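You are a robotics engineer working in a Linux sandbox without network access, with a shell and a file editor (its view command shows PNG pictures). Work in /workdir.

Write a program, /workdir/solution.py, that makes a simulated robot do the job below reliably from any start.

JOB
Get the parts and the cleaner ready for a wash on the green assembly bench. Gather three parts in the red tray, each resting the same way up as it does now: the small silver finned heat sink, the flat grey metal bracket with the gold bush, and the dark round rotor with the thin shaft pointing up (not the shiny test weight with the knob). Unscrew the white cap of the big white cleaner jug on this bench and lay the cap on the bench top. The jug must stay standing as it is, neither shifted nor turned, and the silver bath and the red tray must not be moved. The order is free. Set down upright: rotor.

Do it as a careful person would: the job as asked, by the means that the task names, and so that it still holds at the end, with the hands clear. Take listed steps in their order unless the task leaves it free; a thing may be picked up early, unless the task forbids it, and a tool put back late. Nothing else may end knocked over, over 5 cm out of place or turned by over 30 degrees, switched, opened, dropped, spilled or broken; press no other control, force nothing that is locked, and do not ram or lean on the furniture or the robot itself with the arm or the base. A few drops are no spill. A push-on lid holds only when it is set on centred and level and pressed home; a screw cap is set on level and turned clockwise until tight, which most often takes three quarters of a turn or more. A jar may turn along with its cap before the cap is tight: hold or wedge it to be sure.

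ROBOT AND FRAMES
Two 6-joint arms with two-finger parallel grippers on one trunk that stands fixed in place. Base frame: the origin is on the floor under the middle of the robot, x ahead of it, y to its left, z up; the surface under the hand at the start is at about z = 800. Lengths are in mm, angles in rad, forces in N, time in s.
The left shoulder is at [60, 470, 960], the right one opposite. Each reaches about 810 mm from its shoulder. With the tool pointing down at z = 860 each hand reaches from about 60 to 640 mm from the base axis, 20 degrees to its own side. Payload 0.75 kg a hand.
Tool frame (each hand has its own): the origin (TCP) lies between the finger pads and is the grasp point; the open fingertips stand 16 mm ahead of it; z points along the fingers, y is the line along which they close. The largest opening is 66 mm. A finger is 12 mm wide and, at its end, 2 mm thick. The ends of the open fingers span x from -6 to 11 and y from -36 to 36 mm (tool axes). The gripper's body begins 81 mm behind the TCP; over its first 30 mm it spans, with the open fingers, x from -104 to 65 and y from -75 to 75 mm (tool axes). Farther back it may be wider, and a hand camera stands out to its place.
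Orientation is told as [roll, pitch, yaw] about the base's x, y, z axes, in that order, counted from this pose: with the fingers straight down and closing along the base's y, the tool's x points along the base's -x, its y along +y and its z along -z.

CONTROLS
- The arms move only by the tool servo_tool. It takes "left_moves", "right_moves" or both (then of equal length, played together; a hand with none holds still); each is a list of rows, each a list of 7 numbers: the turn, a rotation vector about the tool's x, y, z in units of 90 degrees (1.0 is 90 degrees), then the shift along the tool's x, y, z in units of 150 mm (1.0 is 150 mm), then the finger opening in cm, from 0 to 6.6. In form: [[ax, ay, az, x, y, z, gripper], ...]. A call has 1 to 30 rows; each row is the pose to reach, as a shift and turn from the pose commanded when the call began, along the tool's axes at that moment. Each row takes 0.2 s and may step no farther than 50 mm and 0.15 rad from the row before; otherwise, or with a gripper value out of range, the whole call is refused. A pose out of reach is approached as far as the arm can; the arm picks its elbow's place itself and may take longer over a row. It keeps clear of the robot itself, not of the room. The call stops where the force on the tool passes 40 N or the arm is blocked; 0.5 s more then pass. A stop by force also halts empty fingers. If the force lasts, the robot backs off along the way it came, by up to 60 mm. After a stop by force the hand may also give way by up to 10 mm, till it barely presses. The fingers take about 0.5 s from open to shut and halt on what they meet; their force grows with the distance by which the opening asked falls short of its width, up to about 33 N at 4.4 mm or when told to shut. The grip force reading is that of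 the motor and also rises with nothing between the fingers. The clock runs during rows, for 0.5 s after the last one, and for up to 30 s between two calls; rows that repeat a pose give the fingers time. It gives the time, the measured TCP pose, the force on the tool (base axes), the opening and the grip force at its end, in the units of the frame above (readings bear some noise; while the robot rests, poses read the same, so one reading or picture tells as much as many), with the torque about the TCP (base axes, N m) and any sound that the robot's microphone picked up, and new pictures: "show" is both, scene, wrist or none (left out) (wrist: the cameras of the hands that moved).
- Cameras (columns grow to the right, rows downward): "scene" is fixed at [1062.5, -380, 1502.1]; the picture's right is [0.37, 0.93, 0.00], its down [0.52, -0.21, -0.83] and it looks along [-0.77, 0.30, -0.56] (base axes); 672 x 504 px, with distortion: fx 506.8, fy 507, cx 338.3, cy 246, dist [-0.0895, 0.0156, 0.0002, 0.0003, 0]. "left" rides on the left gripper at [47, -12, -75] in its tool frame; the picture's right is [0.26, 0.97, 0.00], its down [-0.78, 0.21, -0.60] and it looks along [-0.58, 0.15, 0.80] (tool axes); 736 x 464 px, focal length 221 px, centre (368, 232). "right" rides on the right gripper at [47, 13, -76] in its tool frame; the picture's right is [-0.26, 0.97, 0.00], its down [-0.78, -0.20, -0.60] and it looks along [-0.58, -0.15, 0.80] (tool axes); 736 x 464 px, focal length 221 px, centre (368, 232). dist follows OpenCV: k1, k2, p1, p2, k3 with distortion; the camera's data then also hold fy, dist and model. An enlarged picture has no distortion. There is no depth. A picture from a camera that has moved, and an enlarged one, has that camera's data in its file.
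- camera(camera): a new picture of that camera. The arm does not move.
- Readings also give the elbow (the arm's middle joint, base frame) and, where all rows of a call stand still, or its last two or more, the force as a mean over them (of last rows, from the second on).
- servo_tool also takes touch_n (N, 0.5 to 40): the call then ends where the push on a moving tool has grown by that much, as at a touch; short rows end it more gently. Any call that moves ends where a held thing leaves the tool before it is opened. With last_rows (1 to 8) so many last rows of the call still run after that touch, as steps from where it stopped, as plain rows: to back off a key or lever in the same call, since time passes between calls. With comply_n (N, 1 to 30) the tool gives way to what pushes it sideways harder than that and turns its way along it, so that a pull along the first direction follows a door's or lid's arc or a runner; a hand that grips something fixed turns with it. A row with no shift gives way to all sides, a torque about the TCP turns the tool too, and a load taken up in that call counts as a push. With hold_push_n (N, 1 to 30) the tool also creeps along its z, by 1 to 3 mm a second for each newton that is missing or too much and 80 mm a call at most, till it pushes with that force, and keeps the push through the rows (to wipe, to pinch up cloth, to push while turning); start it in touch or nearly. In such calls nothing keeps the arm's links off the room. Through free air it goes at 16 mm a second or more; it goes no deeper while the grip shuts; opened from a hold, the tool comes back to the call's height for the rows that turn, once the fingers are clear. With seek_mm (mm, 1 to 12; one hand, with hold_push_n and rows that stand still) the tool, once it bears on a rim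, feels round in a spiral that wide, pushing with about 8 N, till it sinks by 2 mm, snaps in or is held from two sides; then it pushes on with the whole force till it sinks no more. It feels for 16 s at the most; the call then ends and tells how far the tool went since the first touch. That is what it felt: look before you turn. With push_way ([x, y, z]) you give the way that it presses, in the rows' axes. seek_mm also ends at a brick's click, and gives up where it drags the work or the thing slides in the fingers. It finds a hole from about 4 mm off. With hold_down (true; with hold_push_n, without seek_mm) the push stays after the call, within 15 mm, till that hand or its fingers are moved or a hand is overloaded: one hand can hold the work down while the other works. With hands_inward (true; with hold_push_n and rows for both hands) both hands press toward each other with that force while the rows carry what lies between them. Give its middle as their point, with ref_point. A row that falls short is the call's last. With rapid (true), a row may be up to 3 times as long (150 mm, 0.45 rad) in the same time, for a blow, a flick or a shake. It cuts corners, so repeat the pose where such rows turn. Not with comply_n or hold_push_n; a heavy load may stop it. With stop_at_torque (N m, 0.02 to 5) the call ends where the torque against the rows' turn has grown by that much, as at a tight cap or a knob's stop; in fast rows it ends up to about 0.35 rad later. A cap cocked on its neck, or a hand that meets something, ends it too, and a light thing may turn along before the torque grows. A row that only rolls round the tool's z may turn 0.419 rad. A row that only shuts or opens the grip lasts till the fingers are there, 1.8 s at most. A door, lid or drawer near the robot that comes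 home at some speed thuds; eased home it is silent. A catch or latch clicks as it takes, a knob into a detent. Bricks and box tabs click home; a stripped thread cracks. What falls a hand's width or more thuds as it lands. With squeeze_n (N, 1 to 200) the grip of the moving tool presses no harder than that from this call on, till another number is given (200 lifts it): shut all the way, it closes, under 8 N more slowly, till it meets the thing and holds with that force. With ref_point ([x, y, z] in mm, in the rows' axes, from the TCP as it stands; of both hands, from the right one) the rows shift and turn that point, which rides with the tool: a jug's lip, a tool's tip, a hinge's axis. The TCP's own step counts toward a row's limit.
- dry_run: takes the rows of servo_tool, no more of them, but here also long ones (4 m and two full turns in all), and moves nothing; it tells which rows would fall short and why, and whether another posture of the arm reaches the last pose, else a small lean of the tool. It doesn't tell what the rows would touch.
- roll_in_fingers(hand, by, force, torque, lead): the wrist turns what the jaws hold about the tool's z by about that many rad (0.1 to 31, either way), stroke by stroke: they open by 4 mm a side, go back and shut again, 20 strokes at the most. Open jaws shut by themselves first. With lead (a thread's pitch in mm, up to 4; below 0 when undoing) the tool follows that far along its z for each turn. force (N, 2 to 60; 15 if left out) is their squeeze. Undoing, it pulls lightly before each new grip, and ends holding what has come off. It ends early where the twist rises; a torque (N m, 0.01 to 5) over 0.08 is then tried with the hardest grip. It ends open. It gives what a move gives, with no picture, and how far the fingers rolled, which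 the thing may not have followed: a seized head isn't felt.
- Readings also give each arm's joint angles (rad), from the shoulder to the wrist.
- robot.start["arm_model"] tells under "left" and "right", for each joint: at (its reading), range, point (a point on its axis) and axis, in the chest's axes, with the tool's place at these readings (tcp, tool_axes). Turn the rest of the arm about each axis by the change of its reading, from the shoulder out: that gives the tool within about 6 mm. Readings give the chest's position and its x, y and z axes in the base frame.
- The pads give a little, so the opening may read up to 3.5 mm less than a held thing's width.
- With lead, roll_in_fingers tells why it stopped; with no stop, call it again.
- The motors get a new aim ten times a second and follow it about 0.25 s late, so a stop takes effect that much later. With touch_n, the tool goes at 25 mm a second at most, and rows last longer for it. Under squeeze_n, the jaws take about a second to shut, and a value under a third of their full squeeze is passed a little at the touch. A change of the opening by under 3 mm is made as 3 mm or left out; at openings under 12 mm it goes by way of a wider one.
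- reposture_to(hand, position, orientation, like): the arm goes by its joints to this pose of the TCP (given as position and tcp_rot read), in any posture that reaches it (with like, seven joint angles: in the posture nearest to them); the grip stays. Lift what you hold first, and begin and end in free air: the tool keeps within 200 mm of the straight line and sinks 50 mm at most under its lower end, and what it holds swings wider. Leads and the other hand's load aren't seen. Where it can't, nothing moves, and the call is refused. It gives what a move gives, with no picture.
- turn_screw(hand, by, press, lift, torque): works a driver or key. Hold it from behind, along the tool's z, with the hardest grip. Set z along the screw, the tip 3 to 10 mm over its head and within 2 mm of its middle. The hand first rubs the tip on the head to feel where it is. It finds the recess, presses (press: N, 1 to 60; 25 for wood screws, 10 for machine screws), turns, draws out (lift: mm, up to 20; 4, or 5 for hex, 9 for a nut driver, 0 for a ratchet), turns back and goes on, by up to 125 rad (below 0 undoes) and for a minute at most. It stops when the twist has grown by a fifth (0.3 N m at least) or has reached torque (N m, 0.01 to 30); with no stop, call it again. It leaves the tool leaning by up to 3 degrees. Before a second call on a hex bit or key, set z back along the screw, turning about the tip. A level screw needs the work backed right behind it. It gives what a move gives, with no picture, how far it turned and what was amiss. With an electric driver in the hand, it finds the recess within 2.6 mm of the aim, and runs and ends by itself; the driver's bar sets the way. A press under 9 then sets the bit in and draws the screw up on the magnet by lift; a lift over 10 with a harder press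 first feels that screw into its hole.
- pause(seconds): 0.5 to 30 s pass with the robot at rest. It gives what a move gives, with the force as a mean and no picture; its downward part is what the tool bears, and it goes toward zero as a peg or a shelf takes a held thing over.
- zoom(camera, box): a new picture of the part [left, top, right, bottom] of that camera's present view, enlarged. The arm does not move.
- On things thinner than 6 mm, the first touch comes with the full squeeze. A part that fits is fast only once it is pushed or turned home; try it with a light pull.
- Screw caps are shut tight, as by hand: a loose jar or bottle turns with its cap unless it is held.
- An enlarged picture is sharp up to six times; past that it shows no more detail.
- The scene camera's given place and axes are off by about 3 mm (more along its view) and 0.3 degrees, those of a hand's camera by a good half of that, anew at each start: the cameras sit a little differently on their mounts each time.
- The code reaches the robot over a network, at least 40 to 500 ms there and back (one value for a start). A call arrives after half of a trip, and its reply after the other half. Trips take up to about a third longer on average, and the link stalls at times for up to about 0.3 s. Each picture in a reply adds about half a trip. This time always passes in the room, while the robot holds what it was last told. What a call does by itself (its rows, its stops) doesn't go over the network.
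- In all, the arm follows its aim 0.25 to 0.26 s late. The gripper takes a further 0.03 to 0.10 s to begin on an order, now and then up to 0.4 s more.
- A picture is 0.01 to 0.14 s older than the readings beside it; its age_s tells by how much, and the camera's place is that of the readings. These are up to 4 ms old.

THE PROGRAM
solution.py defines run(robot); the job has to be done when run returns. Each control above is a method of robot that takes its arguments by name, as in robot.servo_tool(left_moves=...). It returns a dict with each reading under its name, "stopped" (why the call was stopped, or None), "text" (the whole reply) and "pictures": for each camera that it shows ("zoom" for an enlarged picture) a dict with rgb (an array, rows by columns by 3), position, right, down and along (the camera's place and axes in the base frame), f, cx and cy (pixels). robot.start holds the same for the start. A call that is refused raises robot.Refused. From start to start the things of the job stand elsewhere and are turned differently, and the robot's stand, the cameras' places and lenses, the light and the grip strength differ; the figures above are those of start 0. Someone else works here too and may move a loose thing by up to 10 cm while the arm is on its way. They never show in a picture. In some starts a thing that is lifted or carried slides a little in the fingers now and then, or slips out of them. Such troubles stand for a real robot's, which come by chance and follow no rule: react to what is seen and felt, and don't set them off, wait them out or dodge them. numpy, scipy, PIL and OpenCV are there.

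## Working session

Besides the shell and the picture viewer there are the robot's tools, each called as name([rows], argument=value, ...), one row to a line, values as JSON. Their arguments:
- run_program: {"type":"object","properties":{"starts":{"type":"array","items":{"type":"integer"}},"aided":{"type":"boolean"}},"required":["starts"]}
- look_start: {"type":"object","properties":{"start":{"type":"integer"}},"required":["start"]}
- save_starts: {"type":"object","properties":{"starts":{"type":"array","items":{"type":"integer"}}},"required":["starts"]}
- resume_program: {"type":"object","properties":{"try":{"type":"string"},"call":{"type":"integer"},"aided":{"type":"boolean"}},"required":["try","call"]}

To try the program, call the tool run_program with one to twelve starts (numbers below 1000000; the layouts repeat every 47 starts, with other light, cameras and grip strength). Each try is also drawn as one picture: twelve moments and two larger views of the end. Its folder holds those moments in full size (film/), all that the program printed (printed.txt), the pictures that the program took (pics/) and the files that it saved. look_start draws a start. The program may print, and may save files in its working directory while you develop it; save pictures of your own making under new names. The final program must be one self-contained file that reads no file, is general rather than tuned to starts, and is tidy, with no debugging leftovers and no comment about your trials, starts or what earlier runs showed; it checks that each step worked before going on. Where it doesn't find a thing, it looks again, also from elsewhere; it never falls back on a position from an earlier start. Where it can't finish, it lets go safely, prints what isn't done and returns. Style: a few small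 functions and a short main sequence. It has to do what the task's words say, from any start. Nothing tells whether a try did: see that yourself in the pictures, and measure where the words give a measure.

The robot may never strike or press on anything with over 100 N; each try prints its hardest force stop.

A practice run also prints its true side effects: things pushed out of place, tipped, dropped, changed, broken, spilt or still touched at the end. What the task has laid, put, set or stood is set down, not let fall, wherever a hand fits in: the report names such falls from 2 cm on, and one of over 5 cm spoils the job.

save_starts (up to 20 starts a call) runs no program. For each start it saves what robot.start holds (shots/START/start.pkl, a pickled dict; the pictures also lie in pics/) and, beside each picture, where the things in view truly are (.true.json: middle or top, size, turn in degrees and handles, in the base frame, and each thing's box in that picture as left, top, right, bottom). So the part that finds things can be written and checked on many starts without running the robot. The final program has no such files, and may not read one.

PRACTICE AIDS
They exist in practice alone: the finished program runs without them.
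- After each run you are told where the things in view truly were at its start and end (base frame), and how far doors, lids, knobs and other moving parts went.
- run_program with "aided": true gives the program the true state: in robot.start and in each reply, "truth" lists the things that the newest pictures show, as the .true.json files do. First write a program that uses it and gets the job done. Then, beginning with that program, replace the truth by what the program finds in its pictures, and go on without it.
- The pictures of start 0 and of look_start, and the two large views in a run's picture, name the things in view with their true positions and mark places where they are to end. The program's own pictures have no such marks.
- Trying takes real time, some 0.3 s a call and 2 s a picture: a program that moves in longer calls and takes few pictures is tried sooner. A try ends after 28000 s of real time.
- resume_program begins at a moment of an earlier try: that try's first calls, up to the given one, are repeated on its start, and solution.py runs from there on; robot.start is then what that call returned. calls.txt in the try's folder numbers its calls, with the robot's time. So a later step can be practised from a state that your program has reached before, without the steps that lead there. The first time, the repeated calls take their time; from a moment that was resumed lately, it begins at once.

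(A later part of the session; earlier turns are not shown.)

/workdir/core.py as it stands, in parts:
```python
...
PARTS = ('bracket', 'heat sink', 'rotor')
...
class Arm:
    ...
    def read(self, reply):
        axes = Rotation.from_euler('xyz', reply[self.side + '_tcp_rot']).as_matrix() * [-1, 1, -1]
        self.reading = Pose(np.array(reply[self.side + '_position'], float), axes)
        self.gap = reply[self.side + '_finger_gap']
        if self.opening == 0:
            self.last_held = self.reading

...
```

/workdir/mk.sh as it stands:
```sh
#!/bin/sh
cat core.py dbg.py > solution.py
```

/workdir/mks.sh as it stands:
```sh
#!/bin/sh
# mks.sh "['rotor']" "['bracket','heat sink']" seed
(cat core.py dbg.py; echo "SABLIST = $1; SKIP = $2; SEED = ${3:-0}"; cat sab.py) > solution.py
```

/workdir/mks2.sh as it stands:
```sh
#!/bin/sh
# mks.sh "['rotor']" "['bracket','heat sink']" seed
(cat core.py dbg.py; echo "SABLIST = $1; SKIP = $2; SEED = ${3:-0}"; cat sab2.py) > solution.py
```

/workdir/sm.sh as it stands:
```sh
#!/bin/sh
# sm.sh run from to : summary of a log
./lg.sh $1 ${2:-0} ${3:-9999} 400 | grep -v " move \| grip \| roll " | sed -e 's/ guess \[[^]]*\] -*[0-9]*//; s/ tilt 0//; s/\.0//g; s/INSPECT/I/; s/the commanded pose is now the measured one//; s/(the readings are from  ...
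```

```bash
cd /workdir; sed -n 720,1002p core.py; cat dbg.py; cat sab2.py
```

```text
            yield self.scene, cell, 220, UPRIGHT

    def hand_views(self, arm):
        """The same from the hand, and then from the scene camera with the arm standing elsewhere."""
        for cell in arm.cells:
            arm.travel(arm.lookout(cell, 1190))
            yield arm.look, cell, 220, UPRIGHT
        yield from self.scene_views(arm)

    def fallen_views(self, arm, name):
        """For a part that the hand has been at: close views of its last places, and of whatever has come to lie anew."""
        if not self.tries[name]:
            return
        for pose, reach in (arm.last_held, 100), (self.things[name], 50):
            yield self.scene, np.append(pose.place[:2], BENCH), reach, FALLEN[name]
        before, now = self.robot.start['pictures']['scene'], self.robot.camera(camera='scene')['pictures']['scene']
        change = np.max([np.abs(plane - channels(before, 1)[key]) for key, plane in channels(now, 1).items()], 0)
        grid = grid_round(arm.cells.mean(0), 390)
        fresh = sample(change * (clutter(now) > 0), project(now, grid + UP * 15 - self.scene_shift)) > .4
        count, blobs = cv2.connectedComponents(cv2.morphologyEx(np.uint8(fresh), cv2.MORPH_OPEN, np.ones((2, 2))))
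        for k in range(1, count):
            yield self.scene, grid[blobs == k].mean(0), 50, FALLEN[name]

    def sightings(self, name, look, centre, reach, tilts):
        """The likely matches in a view, each scored in an enlarged picture of its own."""
        shape = SHAPES[name]
        wide = look(centre, reach + shape.radius / 2, shape.box[1][2])
        likely, slack = [], .005 if tilts is UPRIGHT else .07
        for axes in Rotation.from_euler('xy', tilts).as_matrix():
            likely += [(*match, axes) for match in matches(wide, shape, shape.resting(centre, axes), reach, slack, 6)]
        likely = [match for match in ranked(likely) if not self.taken_up(name, match[1])]
        for score, pose, axes in likely[:1 + len(tilts)]:
            if score > shape.sure - .25:
                place = np.append(pose.place[:2], BENCH)
                pic = look(place, shape.radius + 60, shape.box[1][2])
                score, pose = best_of(matches(pic, shape, shape.resting(place, axes), 20, slack))
                yield score - .15 * self.doubted(name, pose), pose, pic

    def taken_up(self, name, pose):
        """Whether a part that the hand has been at would, in this pose, lie where another is known to stand."""
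        middle = standing(pose.of(np.mean(SHAPES[name].box, 0)))
        known = [other for other in PARTS if other in self.done or (other in self.things and not self.tries[other])]
        return self.tries[name] and any(middle.distance(self.things[other]) < 35 for other in known)

    def doubted(self, name, pose):
        return sum(other == name and pose.distance(seen) < 25 and abs(pose.tilt - seen.tilt) < .2
                   for other, seen in self.doubts)

    def sees(self, name, views):
        """Go through the views till the thing is seen for sure; failing that, a fair match will do."""
        shape, found = SHAPES[name], []
        for view in views:
            found = ranked([*found, *self.sightings(name, *view)])
            if found and found[0][0] > shape.sure:
                break
        if not found or found[0][0] < shape.sure - .17:
            return False
        _, pose, self.pictures[name] = found[0]
        self.things[name] = pose if pose.tilt > LEVEL else standing([*pose.place[:2], BENCH], pose.yaw)
        return True

    def find(self, arm, *names):
        """Those of the things that the scene camera shows; if it shows none, the hand looks for them."""
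        arm.park()
        found = [name for name in names if self.sees(name, chain(self.scene_views(arm), self.fallen_views(arm, name)))]
        found = found or [name for name in names if self.sees(name, self.hand_views(arm))]
        if not found:
            raise Trouble(f'not found: {", ".join(names)}')
        return found

    def measure(self, arm, name, guess):
        try:
            self.things[name] = arm.inspect(name, guess)
        except Trouble:
            self.doubts.append((name, guess))
            raise
        return self.things[name]

    def survey(self):
        """Measure the tray from the hand, and see which parts stand in it."""
        self.find(self.right, 'tray')
        arm, guess = self.right, self.things['tray']
        arm.travel(arm.lookout(guess.place, 1060))
        self.scene_shift = self.scene_shift + (self.measure(arm, 'tray', guess).place - guess.place) * [1, 1, 0]
        for name in self.done.intersection(PARTS):
            self.done.remove(name)
            with suppress(Trouble):
                self.confirm(name, arm.inspect(name, self.things[name]))

    def confirm(self, name, pose):
        """Count the part as done if it stands on the tray's floor."""
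        on_floor = pose.tilt < LEVEL and pose.place[2] < self.things['tray'].place[2] + 18
        if on_floor and in_tray(self.things, pose.of(SHAPES[name].corners), 5):
            self.done.add(name)
        return name in self.done

    def tray_has_moved(self):
        """See if someone has moved the tray; what stands in it goes along."""
        old, shape = self.things['tray'], SHAPES['tray']
        score, new = best_of(matches(self.scene(old.place, 280, 22), shape, old, 130))
        twist = wrapped(new.yaw - old.yaw, np.pi)
        if score < shape.sure or (new.distance(old) < 12 and abs(twist) < .1):
            return False
        new = standing([*new.place[:2], old.place[2]], old.yaw + twist)
        for name in self.done.intersection(PARTS) | {'tray'}:
            self.things[name] = new.then(old.inverse).then(self.things[name])
        return True

    def tray_places(self):
        return self.things['tray'].of(list(product(range(-80, 81, 10), range(-40, 41, 10), [FLOOR])))

    def bare_places(self, look, centre):
        """Places near `centre` with nothing but green bench round them."""
        pic = look(centre, 200, 0)
        grid = grid_round(centre, 180)
        green = sample(clutter(pic), project(pic, grid)) == 0
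        room = 10 * cv2.distanceTransform(np.pad(green, 1).astype(np.uint8), cv2.DIST_L2, 5)[1:-1, 1:-1]
        if room.max() < 45:
            raise Trouble('there is no free place on the bench')
        return grid[room >= min(room.max() - 10, 70)]

    # ------------------------------------------------------------ handling

    def check_room(self, arm, name, grip):
        if effort(arm, name, grip, self.things[name], self.things, False) > 60:
            self.doubts.append((name, self.things[name]))
            raise Trouble(f'the hand has no room at the {name}')

    def hover(self, arm, names, places):
        """Choose the part to take next and measure it from above; returns it with its grip and its spot."""
        for _ in range(3):
            choices = {name: offers(arm, name, self.pictures[name], places, self.things) for name in names}
            _, name, grip, spot = min(plans(choices), key=lambda plan: plan[0] + 4 * self.tries[plan[1]])
            guess = self.things[name]
            self.check_room(arm, name, grip.backed(70, 20))
            arm.travel(guess.then(grip).backed(70, 20))
            self.tries[name] += 1
            part = self.measure(arm, name, guess)
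            turned = np.linalg.norm(spin_between(guess.axes, part.axes))
            if part.distance(guess) < (30 if part.tilt < LEVEL else 5) and turned < .25:
                break
            self.tries[name] -= 1
        return name, grip, spot

    def take(self, arm, name, grip):
        """Look once more from close by, put the fingers round the thing and shut them."""
        self.check_room(arm, name, grip.backed(30))
        arm.reach(self.things[name].then(grip).backed(30), 3, 25)
        target = self.measure(arm, name, self.things[name]).then(grip)
        self.check_room(arm, name, grip)
        arm.reach(target.raised(5), 2.5, 10)
        if arm.pose.distance(target) > 6 or arm.pose.place[2] > target.place[2] + 10:
            raise Trouble(f'the fingers do not get round the {name}')
        arm.grip(GRIPS[name].ready)
        arm.move(target)
        arm.shut_on(name)

    def carry(self, arm, name, spot, grip):
        """Lift the part from where it was taken and bring it over the spot."""
        height = carry_height(name, arm.pose, spot, self.things)
        taken = self.things[name].then(grip)
        arm.reach(arm.pose.raised(taken.place[2] + height - arm.pose.place[2]), 6, 15)
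        arm.cross(spot.then(release(name, grip)).raised(height - FLOOR), 25)

    def set_down(self, arm, name, spot, grip):
        """Lower the thing onto the spot, let go, and see that it stands there."""
        target = spot.then(release(name, grip))
        arm.reach(target.raised(30), 3, 25)
        arm.move(target, 8)
        arm.grip(min(arm.gap + 14, OPEN))
        arm.move(target.raised(55), 20)
        arm.grip(OPEN)
        arm.move(target.backed(70, 20))
        return self.measure(arm, name, spot)

    def stand_up(self, arm, name):
        """Take a part that lies on its side and stand it on the bench again."""
        places = self.bare_places(self.scene, arm.cells.mean(0) - [0, 60, 0])
        _, grip, spot = self.hover(arm, [name], places[::3])
        self.take(arm, name, grip)
        self.carry(arm, name, spot, grip)
        self.set_down(arm, name, spot, grip)

    def gather(self):
        """Bring the next part into the tray."""
        arm = self.right
        names = self.find(arm, *self.missing)
        self.tray_has_moved()
        upright = [name for name in names if self.things[name].tilt < TIPPED]
        for name in names:
            if name not in upright and (self.tries[name] < 4 or not upright):
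                return self.stand_up(arm, name)
        name, grip, spot = self.hover(arm, upright, self.tray_places())
        if self.confirm(name, self.things[name]):
            return
        self.take(arm, name, grip)
        for _ in range(3):
            self.carry(arm, name, spot, grip)
            if not self.tray_has_moved():
                break
            spot = best_spot(arm, name, grip, self.tray_places(), self.things)
        if not self.confirm(name, self.set_down(arm, name, spot, grip)):
            raise Trouble(f'the {name} is not in the tray')

    def unscrew(self, arm):
        """Turn the gripped cap stroke by stroke, till it follows a light pull."""
        while self.strokes < 2 * STROKES:
            arm.shut_on('cap')
            arm.roll(STROKE)
            self.strokes += 1
            if self.strokes >= STROKES:
                start = arm.pose
                with suppress(Trouble):
                    arm.move(start.raised(10), 4)
                if arm.holds('cap') and arm.pose.place[2] > start.place[2] + 5:
                    return
                arm.move(start, 5)
            arm.grip(58)
            arm.roll(-STROKE)
        raise Trouble('the cap does not come off')

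    def uncap(self):
        """Take the cap off the jug and lay it on the bench."""
        arm, grip = self.left, Pose(UP * 19, tool_axes(0, 0))
        if self.cap_off:
            self.find(arm, 'cap')
            arm.travel(arm.lookout(self.things['cap'].place, 1160))
            cap = self.measure(arm, 'cap', self.things['cap'])
        else:
            self.find(arm, 'bath')
            guess = self.things['bath']
            arm.travel(guess.raised(CAP_BASE).then(grip).backed(65))
            jug = arm.inspect('bath', guess)
            places = self.bare_places(arm.look, guess.place + [50, 280, 0])
            cap = standing(jug.place + UP * CAP_BASE, jug.yaw - STROKE / 2)
            arm.reach(cap.then(grip).backed(30), 3, 25)
            arm.reach(cap.then(grip).backed(8), 2, 12)
            if arm.reach(arm.inspect('cap', cap).then(grip), 1.2, 12) > 4:
                raise Trouble('the fingers do not get round the cap')
            self.unscrew(arm)
            arm.move(arm.pose.raised(40), 15)
            self.cap_off = True
            spot = best_spot(arm, 'cap', grip, places, self.things)
            arm.cross(spot.then(grip).raised(arm.pose.place[2] - spot.then(grip).place[2]))
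            cap = self.set_down(arm, 'cap', spot, grip)
        if abs(cap.place[2] - BENCH) > 20:
            raise Trouble('the cap does not lie on the bench')
        self.done.add('cap')
        arm.park()

    def attempt(self, step):
        """Try a step. If it fails, put down what a hand still carries and draw the hand back."""
        try:
            step()
            return True
        except (Trouble, self.robot.Refused) as trouble:
            print(f'{step.__name__}:', trouble)
            arm = self.left if step == self.uncap else self.right
            with suppress(Trouble):
                if arm.opening == 0 and arm.gap > 20 and (arm is self.right or self.cap_off):
                    arm.move(arm.pose.raised(BENCH + 19 - arm.pose.place[2]), 10)
            arm.grip(min(arm.gap + 14, OPEN))
            with suppress(Trouble):
                arm.move(arm.pose.raised(55), 20)
                arm.grip(OPEN)
                arm.park()


def run(robot):
    job = Job(robot)
    for _ in range(3):
        if 'cap' not in job.done:
            job.attempt(job.uncap)
    for _ in range(10):
        if job.attempt(job.survey):
            if not job.missing:
                break
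            while job.missing and job.attempt(job.gather):
                pass
    job.attempt(job.right.park)
    for name in (*PARTS, 'cap'):
        if name not in job.done:
            print(f'Not done: the {name} is not known to be in its place.')


# ======== development only ========
import pickle as _pk, time as _time, traceback as _tb
np.set_printoptions(suppress=True, precision=1, linewidth=200)
_TN = {'heat sink':'heat sink','bracket':'bracket','rotor':'magnet rotor','tray':'tray','bath':'cleaner jug cap','jug':'cleaner jug cap','cap':'cleaner jug cap'}
_T, _S = {}, {'t': 0, 'n': 0, 'calls': 0}
_log = open('log.txt', 'w')
def _p(*a): print(f"[{_S['calls']} {_S['t']:.0f}s]", *a, file=_log, flush=True)
def _tr(name):
    t = _T.get(_TN[name]); return f"true {t['centre']} {t.get('yaw')} tilt {t.get('tilt')}" if t else ''
def _ps(p): return f"{p.place} {np.degrees(p.yaw):.0f}" + (f' TILT {np.degrees(p.tilt):.0f}' if p.tilt > .01 else '')
class _Spy:
    def __init__(s, r): s._r = r; s.start = r.start; s.Refused = r.Refused; s._t(r.start)
    def _t(s, rep):
        for t in rep.get('truth') or []:
            if t['name'] == 'tray' and t['centre'][1] > 400: continue
            o = _T.get(t['name'])
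            if o and t['name'] in ('tray', 'cleaner jug', 'ultrasonic bath') and (np.linalg.norm(np.subtract(o['centre'], t['centre'])) > 1.5 or abs(wrapped(o['yaw'] - t['yaw'], 360)) > 1.5): _p('MOVED', t['name'], o['centre'], o['yaw'], t['centre'], t['yaw'])
            _T[t['name']] = t
        _S['t'] = rep.get('time_s', _S['t']); _S['rep'] = rep
    def __getattr__(s, k):
        def f(*a, **kw):
            rep = getattr(s._r, k)(*a, **kw); _S['calls'] += 1; s._t(rep)
            if rep.get('stopped') or 'short' in rep['text'] or 'measured one' in rep['text'] or 'sound' in rep['text'].lower():
                _p('   TEXT', ' / '.join(l for l in rep['text'].split('\n') if not l.startswith(('left_', 'right_', 'chest', 'time_s')))[:400])
            return rep
        return f
def _wrap(owner, name, after):
    old = getattr(owner, name) if isinstance(owner, type) else globals()[name]
    def new(*a, **k):
        try: r = old(*a, **k)
        except Trouble as e: after(e, *a, **k); raise
        after(r, *a, **k); return r
    setattr(owner, name, new) if isinstance(owner, type) else globals().__setitem__(name, new)
def _mv(r, a, target, *x, **k):
    rep = _S['rep']; s = a.side
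    _p('     move', s[0], target.place, 'err', a.pose.place - target.place, np.degrees(spin_between(target.axes, a.pose.axes)), 'F', np.array(rep[s+'_force']).round(), 'g', a.gap, 'q', np.array(rep[s+'_joint angles'])[[0,1,3,4,5,6]], r or '')
_wrap(Arm, 'move', _mv)
_wrap(Arm, 'grip', lambda r, a, o: _p('   grip', round(o), '->', a.gap, a.pose.place, 'F', np.array(_S['rep'][a.side+'_force']).round()))
_wrap(Arm, 'roll', lambda r, a, o: _p('   roll', o, a.gap, a.pose.place, 'F', np.array(_S['rep'][a.side+'_force']).round(), 'Tz', _S['rep'][a.side+'_wrist_torque'][2]))
def _keep(r, *a, **k): _S['pic'] = r
_wrap(Arm, 'look', _keep)
_sc = []
_wrap(None, 'matches', lambda r, *a, **k: _sc.append(round(float(best_of(r)[0]), 2)))
def _ins(r, a, name, guess, *x, **k):
    _S['n'] += 1
    _pk.dump(dict(name=name, pic=_S['pic'], guess=tuple(guess), tcp=a.reading.place, side=a.side, truth=dict(_T), seen=None if isinstance(r, Exception) else tuple(r)), open(f"ins{_S['n']:02d}.pkl", 'wb'))
    _p(f"INSPECT {_S['n']}", name, list(_sc), r if isinstance(r, Exception) else _ps(r), 'guess', _ps(guess), _tr(name), 'skew', np.degrees(Rotation.from_matrix(a.skew).as_rotvec())); _sc.clear()
_wrap(Arm, 'inspect', _ins)
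def _fd(r, j, name, *x, **k): _p('FIND', name, list(_sc)[:12], r and _ps(j.things[name]), _tr(name)); _sc.clear()
_wrap(Job, 'sees', _fd)
def _clr(j, name, grip, spot, h): return round(min(12-4*np.log(crowding(hand_points(name, grip, spot, h), *b)) for b in obstacles(j.things, name, spot.place)))
def _hv(r, j, arm, names, places):
    if not isinstance(r, Exception): _p('PLAN', r[0], 'angle', round(np.degrees(r[1].yaw)), 'lean', round(float(np.arctan2(-r[1].axes[2,0], -r[1].axes[2,2])), 2), 'effort', round(float(effort(arm, r[0], r[1], j.things[r[0]], j.things, False))), round(float(effort(arm, r[0], release(r[0], r[1]), r[2], j.things, True))), 'spot', _ps(r[2]), 'clear', _clr(j, r[0], r[1], j.things[r[0]], False), _clr(j, r[0], release(r[0], r[1]), r[2], True))
_wrap(Job, 'hover', _hv)
_wrap(Job, 'tray_has_moved', lambda r, j: (_p('TRAY', list(_sc), r), _sc.clear()))
_wrap(None, 'carry_height', lambda r, *a: _p('CARRY', round(r)))
_print = print
def print(*a, **k):
    _print(*a, **k)
    if 'file' not in k: _p('SAYS', *a)
_run = run
def run(robot):
    try: _run(_Spy(robot))
    except Exception: _p(_tb.format_exc()); print(_tb.format_exc()[-600:])
    _p('END')

# ======== sabotage (development only) ========
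_SAB = SABLIST
_rng = None
_carry = Job.carry
def _sab_carry(j, arm, name, spot, grip):
    global _rng
    if name not in _SAB: return _carry(j, arm, name, spot, grip)
    _SAB.remove(name)
    if _rng is None: _rng = np.random.default_rng(int(j.things['tray'].place[0] * 1000) + SEED)
    part, tray = j.things[name], j.things['tray']
    height = carry_height(name, arm.pose, spot, j.things)
    taken = part.then(grip)
    arm.reach(arm.pose.raised(taken.place[2] + height - arm.pose.place[2]), 6, 15)
    end = spot.then(release(name, grip)).raised(height - FLOOR)
    path = steps(arm.pose, end, 2, 1)
    d = np.array([(np.abs(tray.inverse.of(p.then(grip.inverse).place)[:2]) - [118, 78]).max() for p in path])
    want = _rng.choice([-1, 1]) * _rng.uniform(3, 22) if name != 'rotor' else _rng.uniform(-22, 22)
    _p('SAB', name, round(want))
    arm.cross(path[np.argmin(abs(d - want))], 25)
    arm.grip(OPEN)
    raise Trouble('SABOTAGE')
Job.carry = _sab_carry
_init = Job.__init__
def _init2(j, robot):
    _init(j, robot); j.find(j.left, 'bath'); j.done |= {'cap', *SKIP}
Job.__init__ = _init2
Job.survey_ = Job.survey
def survey(j):
    j.done -= set(SKIP); j.survey_(); j.done |= set(SKIP)
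Job.survey = survey
```

```bash
cd /workdir; python - <<'E'
s=open('core.py').read()
s=s.replace("known = [other for other in PARTS if other in self.done or (other in self.things and not self.tries[other])]","known = [other for other in PARTS if other in self.things and (other in self.done or not self.tries[other])]")
open('core.py','w').write(s)
E
./mk.sh; awk 'length>120{print FILENAME": "FNR": "length}' core.py; cat res.sh; cat f.sh; ls runs | tail -20
```

```text
core.py: 451: 123
core.py: 473: 124
core.py: 634: 124
core.py: 730: 121
#!/bin/sh
# res.sh RUNNO : notable lines of each try
for d in runs/$1_*; do echo "== $d $(tail -1 $d/log.txt)"; grep -h "SAYS\|MOVED\|TILT\|Error\|stops so far.*stopped.*force" $d/log.txt | sed -e 's/right joints allow.*\]//; s/; the commanded pose.*//; s/(the readings.*//; s/\.0//g; s/  */ /g' | cut -c1-170; done
#!/bin/sh
./sm.sh $1 ${2:-30} ${3:-9999} 400 | grep -v "TRAY\|CARRY\|FIND tray\| tray \[\|${4:-bracket}" | sed -e 's/ skew.*//; s/FIND \([a-z ]*\) \[[^]]*\]/F \1/; s/TEXT.*stopped in/STOP/; s/(right hand): the force on the tool passed its limit//; s/ guess.*true/ true/; s/\[\(0\.[0-9]*\), [0-9., ]*\]/[\1..]/; s/\.[0-9] / /g; s/heat sink/sink/' | cut -c1-130
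029_start32
029_start33
030_start12
030_start23
030_start4
030_start8
031_start12
031_start23
031_start8
032_start1
032_start13
032_start16
032_start20
032_start5
032_start7
033_start1
033_start13
033_start16
033_start20
033_start7
```

run_program(starts=[23,3,7,13,16,20], aided=true)

```text
start 23: the program ran to its end; ended at 295 s after 190 calls; force stops 0; side effects: none; picture: runs/034_start23/film.png
truly, at the start (base frame, mm): heat sink middle [321.0, -406.0, 811.0], turned -170.0 degrees; tray middle [406.0, -163.0, 811.0], turned 84.0 degrees; bracket middle [463.0, -417.0, 811.0], turned -48.0 degrees; magnet rotor middle [539.0, -285.0, 825.0], turned 23.0 degrees; cleaner jug middle [399.0, 241.0, 997.0], turned 0.0 degrees; assembly bench top top [654.0, 350.0, 800.0], turned -90.0 degrees; cleaner jug cap middle [354.0, 241.0, 1108.0], turned 0.0 degrees; ultrasonic bath middle [395.0, 245.0, 890.0], turned 0.0 degrees; bracket bush middle [463.0, -417.0, 823.0], slid to 0.0 (shut 0.0, open 8.0)
truly, at the end (base frame, mm): heat sink middle [415.0, -93.0, 815.0], turned -104.0 degrees; tray middle [406.0, -163.0, 811.0], turned 84.0 degrees; bracket middle [407.0, -174.0, 815.0], turned 1.0 degrees; magnet rotor middle [408.0, -239.0, 829.0], turned 70.0 degrees; cleaner jug middle [398.0, 240.0, 997.0], turned 0.0 degrees; assembly bench top top [654.0, 350.0, 800.0], turned -90.0 degrees; cleaner jug cap middle [370.0, 476.0, 811.0], turned -162.0 degrees; ultrasonic bath middle [395.0, 245.0, 890.0], turned 0.0 degrees
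truly, parts that move: bracket bush slides from 0 (shut) to 8 (open) mm: 0 at the start, 0 to 0 on the way, 0 at the end; ultrasonic bath timer knob turns from 0 (shut) to 270 (open) degrees: 0 at the start, 0 to 0 on the way, 0 at the end; ultrasonic bath power button slides from 0 (shut) to 2 (open) mm: -0 at the start, -0 to -0 on the way, -0 at the end; control unit screw slides from 0 (shut) to 6 (open) mm: 0 at the start, 0 to 6 on the way, 6 at the end; control unit lid turns from 0 (shut) to 110 (open) degrees: -0 at the start, -0 to -0 on the way, -0 at the end; connector pin row slides from 0 (shut) to 6 (open) mm: 0 at the start, 0 to 0 on the way, 0 at the end; ioniser power switch turns from 0 (shut) to 90 (open) degrees: 0 at the start, 0 to 0 on the way, 0 at the end; control unit lid turns from 0 (shut) to 110 (open) degrees: -0 at the start, -0 to -0 on the way, -0 at the end
gather: stopped in row 1 (right hand): the held thing left the tool; the commanded pose is now the measured one

start 3: the program ran to its end; ended at 250 s after 167 calls; force stops 0; side effects: none; picture: runs/034_start3/film.png
truly, at the start (base frame, mm): heat sink middle [401.0, -349.0, 811.0], turned -156.0 degrees; tray middle [478.0, 27.0, 811.0], turned 180.0 degrees; bracket middle [559.0, -241.0, 811.0], turned -22.0 degrees; magnet rotor middle [615.0, -116.0, 825.0], turned 161.0 degrees; cleaner jug middle [449.0, 261.0, 997.0], turned 0.0 degrees; assembly bench top top [704.0, 450.0, 800.0], turned -90.0 degrees; cleaner jug cap middle [404.0, 261.0, 1108.0], turned 0.0 degrees; ultrasonic bath middle [445.0, 265.0, 890.0], turned 0.0 degrees
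truly, at the end (base frame, mm): heat sink middle [428.0, -6.0, 815.0], turned -88.0 degrees; tray middle [478.0, 27.0, 811.0], turned 180.0 degrees; bracket middle [529.0, 29.0, 815.0], turned 60.0 degrees; magnet rotor middle [416.0, 61.0, 829.0], turned 161.0 degrees; cleaner jug middle [448.0, 261.0, 997.0], turned 0.0 degrees; assembly bench top top [704.0, 450.0, 800.0], turned -90.0 degrees; ultrasonic bath middle [445.0, 265.0, 890.0], turned 0.0 degrees
truly, parts that move: ultrasonic bath timer knob turns from 0 (shut) to 270 (open) degrees: 0 at the start, 0 to 0 on the way, 0 at the end; ultrasonic bath power button slides from 0 (shut) to 2 (open) mm: -0 at the start, -0 to -0 on the way, -0 at the end; control unit screw slides from 0 (shut) to 6 (open) mm: 0 at the start, 0 to 6 on the way, 0 at the end; control unit lid turns from 0 (shut) to 110 (open) degrees: -0 at the start, -0 to -0 on the way, -0 at the end; bracket bush slides from 0 (shut) to 8 (open) mm: 0 at the start, 0 to 0 on the way, 0 at the end; connector pin row slides from 0 (shut) to 6 (open) mm: 0 at the start, 0 to 0 on the way, 0 at the end; control unit lid turns from 0 (shut) to 110 (open) degrees: -0 at the start, -0 to -0 on the way, -0 at the end; control unit lid turns from 0 (shut) to 110 (open) degrees: -0 at the start, -0 to -0 on the way, -0 at the end

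start 7: the program ran to its end; ended at 231 s after 168 calls; force stops 0; side effects: none; picture: runs/034_start7/film.png
truly, at the start (base frame, mm): heat sink middle [523.0, -164.0, 811.0], turned -77.0 degrees; tray middle [455.0, 62.0, 811.0], turned 81.0 degrees; bracket middle [557.0, -311.0, 811.0], turned -115.0 degrees; magnet rotor middle [731.0, -336.0, 825.0], turned -173.0 degrees; cleaner jug middle [499.0, 294.0, 997.0], turned 0.0 degrees; assembly bench top top [754.0, 400.0, 800.0], turned -90.0 degrees; cleaner jug cap middle [454.0, 294.0, 1108.0], turned 0.0 degrees; ultrasonic bath middle [495.0, 298.0, 890.0], turned 0.0 degrees; bracket bush middle [557.0, -311.0, 823.0], slid to 0.0 (shut 0.0, open 8.0)
truly, at the end (base frame, mm): heat sink middle [439.0, -9.0, 815.0], turned -120.0 degrees; tray middle [455.0, 62.0, 811.0], turned 81.0 degrees; bracket middle [459.0, 75.0, 815.0], turned -167.0 degrees; magnet rotor middle [500.0, 22.0, 829.0], turned 164.0 degrees; cleaner jug middle [499.0, 295.0, 997.0], turned 0.0 degrees; assembly bench top top [754.0, 400.0, 800.0], turned -90.0 degrees; cleaner jug cap middle [454.0, 524.0, 811.0], turned -163.0 degrees; ultrasonic bath middle [495.0, 298.0, 890.0], turned 0.0 degrees
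truly, parts that move: bracket bush slides from 0 (shut) to 8 (open) mm: 0 at the start, 0 to 0 on the way, 0 at the end; ultrasonic bath timer knob turns from 0 (shut) to 270 (open) degrees: 0 at the start, 0 to 0 on the way, 0 at the end; ultrasonic bath power button slides from 0 (shut) to 2 (open) mm: -0 at the start, -0 to -0 on the way, -0 at the end; control unit screw slides from 0 (shut) to 6 (open) mm: 0 at the start, 0 to 6 on the way, 0 at the end; control unit lid turns from 0 (shut) to 110 (open) degrees: -0 at the start, -0 to -0 on the way, -0 at the end; connector pin row slides from 0 (shut) to 6 (open) mm: 0 at the start, 0 to 0 on the way, 0 at the end; ioniser power switch turns from 0 (shut) to 90 (open) degrees: 0 at the start, 0 to 0 on the way, 0 at the end; ioniser rotor turns from 0 (shut) to 360 (open) degrees: -0 at the start, -0 to -0 on the way, -0 at the end

start 13: the program ran to its end; ended at 294 s after 191 calls; force stops 0; side effects: none; picture: runs/034_start13/film.png
truly, at the start (base frame, mm): heat sink middle [402.0, -307.0, 811.0], turned 81.0 degrees; tray middle [417.0, -41.0, 811.0], turned -178.0 degrees; bracket middle [493.0, -434.0, 811.0], turned 98.0 degrees; magnet rotor middle [645.0, -439.0, 825.0], turned -169.0 degrees; cleaner jug middle [399.0, 195.0, 997.0], turned 0.0 degrees; assembly bench top top [654.0, 400.0, 800.0], turned -90.0 degrees; cleaner jug cap middle [354.0, 195.0, 1108.0], turned 0.0 degrees; bracket bush middle [493.0, -434.0, 823.0], slid to 0.0 (shut 0.0, open 8.0); ultrasonic bath middle [395.0, 199.0, 890.0], turned 0.0 degrees
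truly, at the end (base frame, mm): heat sink middle [464.0, -75.0, 815.0], turned 106.0 degrees; tray middle [417.0, -41.0, 811.0], turned -177.0 degrees; bracket middle [368.0, -56.0, 815.0], turned -164.0 degrees; magnet rotor middle [441.0, -6.0, 829.0], turned -155.0 degrees; cleaner jug middle [399.0, 194.0, 997.0], turned 1.0 degrees; assembly bench top top [654.0, 400.0, 800.0], turned -90.0 degrees; cleaner jug cap middle [368.0, 431.0, 811.0], turned -150.0 degrees; ultrasonic bath middle [395.0, 199.0, 890.0], turned 0.0 degrees
truly, parts that move: bracket bush slides from 0 (shut) to 8 (open) mm: 0 at the start, 0 to 0 on the way, 0 at the end; ultrasonic bath timer knob turns from 0 (shut) to 270 (open) degrees: 0 at the start, 0 to 0 on the way, 0 at the end; ultrasonic bath power button slides from 0 (shut) to 2 (open) mm: -0 at the start, -0 to -0 on the way, -0 at the end; control unit lid turns from 0 (shut) to 110 (open) degrees: -0 at the start, -0 to -0 on the way, -0 at the end; control unit lid turns from 0 (shut) to 110 (open) degrees: -0 at the start, -0 to -0 on the way, -0 at the end; control unit lid turns from 0 (shut) to 110 (open) degrees: -0 at the start, -0 to -0 on the way, -0 at the end; control unit screw slides from 0 (shut) to 6 (open) mm: 6 at the start, 0 to 6 on the way, 6 at the end; connector pin row slides from 0 (shut) to 6 (open) mm: 0 at the start, 0 to 0 on the way, 0 at the end
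gather: stopped in row 5 (right hand): the held thing left the tool; the commanded pose is now the measured one

start 16: the program ran to its end; ended at 241 s after 170 calls; force stops 0; side effects: none; picture: runs/034_start16/film.png
truly, at the start (base frame, mm): heat sink middle [381.0, -295.0, 811.0], turned -144.0 degrees; tray middle [454.0, 36.0, 811.0], turned -148.0 degrees; bracket middle [519.0, -276.0, 811.0], turned -95.0 degrees; magnet rotor middle [711.0, -137.0, 825.0], turned 14.0 degrees; cleaner jug middle [449.0, 341.0, 997.0], turned 0.0 degrees; assembly bench top top [704.0, 550.0, 800.0], turned -90.0 degrees; cleaner jug cap middle [404.0, 341.0, 1108.0], turned 0.0 degrees; ultrasonic bath middle [445.0, 345.0, 890.0], turned 0.0 degrees; bracket bush middle [519.0, -276.0, 823.0], slid to 0.0 (shut 0.0, open 8.0)
truly, at the end (base frame, mm): heat sink middle [416.0, -9.0, 815.0], turned -118.0 degrees; tray middle [454.0, 36.0, 811.0], turned -148.0 degrees; bracket middle [509.0, 53.0, 815.0], turned -118.0 degrees; magnet rotor middle [444.0, 56.0, 829.0], turned -25.0 degrees; cleaner jug middle [449.0, 342.0, 997.0], turned 0.0 degrees; assembly bench top top [704.0, 550.0, 800.0], turned -90.0 degrees; ultrasonic bath middle [445.0, 345.0, 890.0], turned 0.0 degrees; cleaner jug cap middle [407.0, 578.0, 811.0], turned -154.0 degrees
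truly, parts that move: bracket bush slides from 0 (shut) to 8 (open) mm: 0 at the start, 0 to 0 on the way, 0 at the end; control unit lid turns from 0 (shut) to 110 (open) degrees: -0 at the start, -0 to -0 on the way, -0 at the end; control unit screw slides from 0 (shut) to 6 (open) mm: 6 at the start, 6 to 6 on the way, 6 at the end; control unit lid turns from 0 (shut) to 110 (open) degrees: -0 at the start, -0 to -0 on the way, -0 at the end; control unit lid turns from 0 (shut) to 110 (open) degrees: -0 at the start, -0 to -0 on the way, -0 at the end; connector pin row slides from 0 (shut) to 6 (open) mm: 0 at the start, 0 to 0 on the way, 0 at the end; ioniser power switch turns from 0 (shut) to 90 (open) degrees: 0 at the start, 0 to 0 on the way, 0 at the end

start 20: the program ran to its end; ended at 217 s after 162 calls; force stops 0; side effects: none; picture: runs/034_start20/film.png
truly, at the start (base frame, mm): heat sink middle [430.0, -274.0, 811.0], turned 7.0 degrees; tray middle [425.0, -10.0, 811.0], turned -166.0 degrees; bracket middle [448.0, -200.0, 811.0], turned 171.0 degrees; magnet rotor middle [614.0, -305.0, 825.0], turned -91.0 degrees; cleaner jug middle [399.0, 245.0, 997.0], turned 0.0 degrees; assembly bench top top [654.0, 450.0, 800.0], turned -90.0 degrees; cleaner jug cap middle [354.0, 245.0, 1108.0], turned 0.0 degrees; ultrasonic bath middle [395.0, 249.0, 890.0], turned 0.0 degrees
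truly, at the end (base frame, mm): heat sink middle [417.0, -55.0, 815.0], turned 16.0 degrees; tray middle [425.0, -10.0, 811.0], turned -166.0 degrees; bracket middle [458.0, 12.0, 815.0], turned -180.0 degrees; magnet rotor middle [374.0, -3.0, 829.0], turned -4.0 degrees; cleaner jug middle [399.0, 245.0, 997.0], turned 0.0 degrees; assembly bench top top [654.0, 450.0, 800.0], turned -90.0 degrees; cleaner jug cap middle [354.0, 472.0, 811.0], turned -167.0 degrees; ultrasonic bath middle [395.0, 249.0, 890.0], turned 0.0 degrees
truly, parts that move: ultrasonic bath timer knob turns from 0 (shut) to 270 (open) degrees: 0 at the start, 0 to 0 on the way, 0 at the end; ultrasonic bath power button slides from 0 (shut) to 2 (open) mm: -0 at the start, -0 to -0 on the way, -0 at the end; control unit screw slides from 0 (shut) to 6 (open) mm: 0 at the start, 0 to 6 on the way, 6 at the end; control unit lid turns from 0 (shut) to 110 (open) degrees: -0 at the start, -0 to -0 on the way, -0 at the end; control unit lid turns from 0 (shut) to 110 (open) degrees: -0 at the start, -0 to -0 on the way, -0 at the end; control unit lid turns from 0 (shut) to 110 (open) degrees: -0 at the start, -0 to -0 on the way, -0 at the end; bracket bush slides from 0 (shut) to 8 (open) mm: 0 at the start, 0 to 0 on the way, 0 at the end; connector pin row slides from 0 (shut) to 6 (open) mm: 0 at the start, 0 to 0 on the way, 0 at the end
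```

View /workdir/runs/034_start3/film.png

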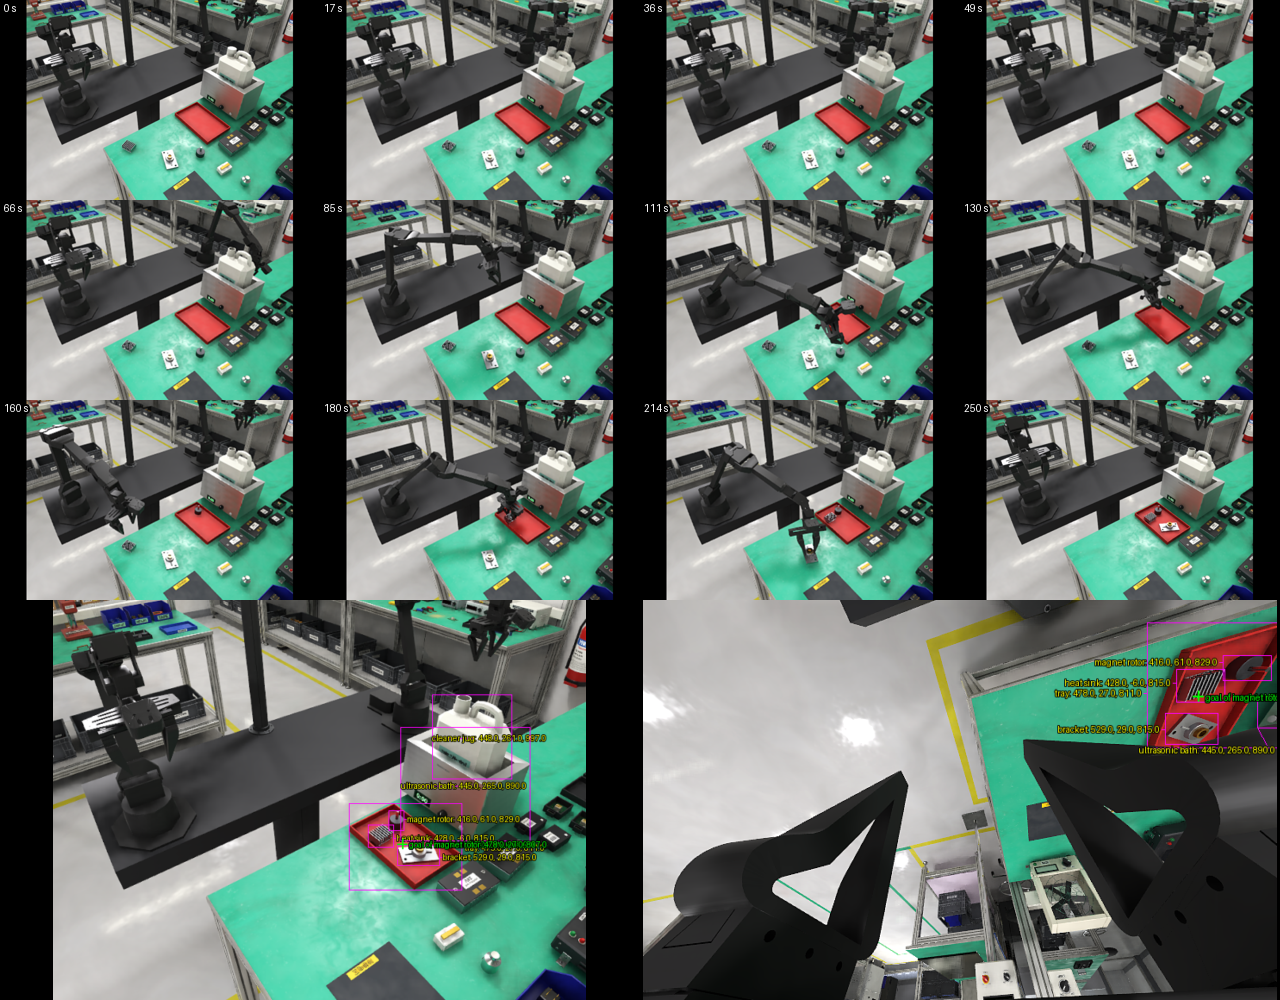

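```bash
cd /workdir; ./res.sh 034; ./f.sh 034_start23 0 9999 zzzz
```

```text
== runs/034_start13 [191 294s] END
[137 217s] SAYS gather: stopped in row 5 (right hand): the held thing left the tool
== runs/034_start16 [170 241s] END
== runs/034_start20 [162 217s] END
== runs/034_start23 [190 294s] END
[137 219s] SAYS gather: stopped in row 1 (right hand): the held thing left the tool
== runs/034_start3 [167 250s] END
== runs/034_start7 [168 231s] END
[3 0s] F bath [346 244 800.] -0 true [354, 241, 1108] 0
[6 7s] I 1 bath [0.61] [353 242 801.1] -0 true [354, 241, 1108] 0
[10 12s] I 2 cap [0.64..] [353. 245 1100.4] -43 true [354, 241, 1108] 0
[47 80s] I 3 cap [0.92] [365 476 803.5] -0 true [370, 476, 811] -162
[61 96s] F bracket [462 -418 800.] 132 true [463, -417, 811] -48
[64 96s] F sink [326 -406 800.] 10 true [321, -406, 811] -170
[67 96s] F rotor [538 -286 800.] -0 true [539, -285, 825] 23
[71 117s] I 5 bracket [0.93] [463 -413 799.3] 132 true [463, -417, 811] -48
[71 117s] PLAN bracket angle 180 lean 0 effort 0 1 spot [404 -173 801.6] 180 clear 41 29
[73 119s] I 6 bracket [0.92] [463 -414 798.9] 131 true [463, -417, 811] -48
[87 141s] I 7 bracket [0.93] [404 -172 803.5] -180 true [406, -174, 815] 1
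[93 148s] F sink [326 -406 800.] 10 true [321, -406, 811] -170
[96 148s] F rotor [538 -286 800.] -0 true [539, -285, 825] 23
[100 162s] I 8 sink [0.87] [319 -403. 797.7] 9 true [321, -406, 811] -170
[100 162s] PLAN sink angle 0 lean 0 effort 0 2 spot [412 -93 801.6] 75 clear 51 18
[102 164s] I 9 sink [0.89] [319 -404 797.9] 9 true [321, -406, 811] -170
[118 189s] I 10 sink [0.9] [412 -95. 802.2] 76 true [415, -93, 815] -104
[124 196s] F rotor [538 -286 800.] -0 true [539, -285, 825] 23
[128 205s] I 11 rotor [0.87] [535 -285 802.] -0 true [539, -285, 825] 23
[128 205s] PLAN rotor angle 15 lean 0 effort 0 2 spot [407 -244 801.6] 75 clear 25 15
[131 209s] I 12 rotor [0.82..] [536 -285. 800.6] -0 true [539, -285, 825] 23
[137 219s] STOP row 1 (right hand): the held thing left the tool; 
[137 219s] SAYS gather: stopped in row 1 (right hand): the held thing left the tool; 
[149 234s] I 14 sink [0.91] [415 -94 793.7] 76 true [415, -93, 815] -104
[150 234s] I 15 bracket [0.93] [404 -174 803.9] -179 true [406, -174, 815] 1
[155 239s] F rotor [536 -322 800.] -0 true [537, -321, 825] -1
[159 249s] I 16 rotor [0.87] [533 -320 802.2] 0 true [537, -321, 825] -1
[159 249s] PLAN rotor angle 15 lean 0 effort 0 2 spot [407 -243 801.8] 75 clear 27 15
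[162 252s] I 17 rotor [0.83..] [534. -320 800.7] 0 true [537, -321, 825] -1
[176 275s] I 18 rotor [0.87] [406 -242 806.1] 75 true [408, -239, 829] 70
[186 288s] I 20 rotor [0.82..] [398 -242 805.] 75 true [408, -239, 829] 70
[187 288s] I 21 sink [0.9] [413 -93 797.] 76 true [415, -93, 815] -104
[188 288s] I 22 bracket [0.94] [404 -174 804.3] -179 true [407, -174, 815] 1
[190 294s] END
```

```bash
cd /workdir; grep -h "INSPECT.*cap" runs/034_start3/log.txt | cut -c1-150; ./mks2.sh "['heat sink']" "[]" 7; tail -3 solution.py
```

```text
[10 13s] INSPECT 2 cap [0.71, 0.71, 0.71, 0.71, 0.71] [ 403.8  257.1 1098.2] -43 guess [ 403.6  258.2 1098.1] -43 true [404.0, 261.0, 1108.0] 0.0 tilt
[48 75s] INSPECT 3 cap [0.93] [408.5 494.7 802.3] 0 guess [412.5 493.8 800. ] -0 true [410.0, 495.0, 811.0] -164.0 tilt 0 skew [-0.2  3.2  0.6]
def survey(j):
    j.done -= set(SKIP); j.survey_(); j.done |= set(SKIP)
Job.survey = survey
```

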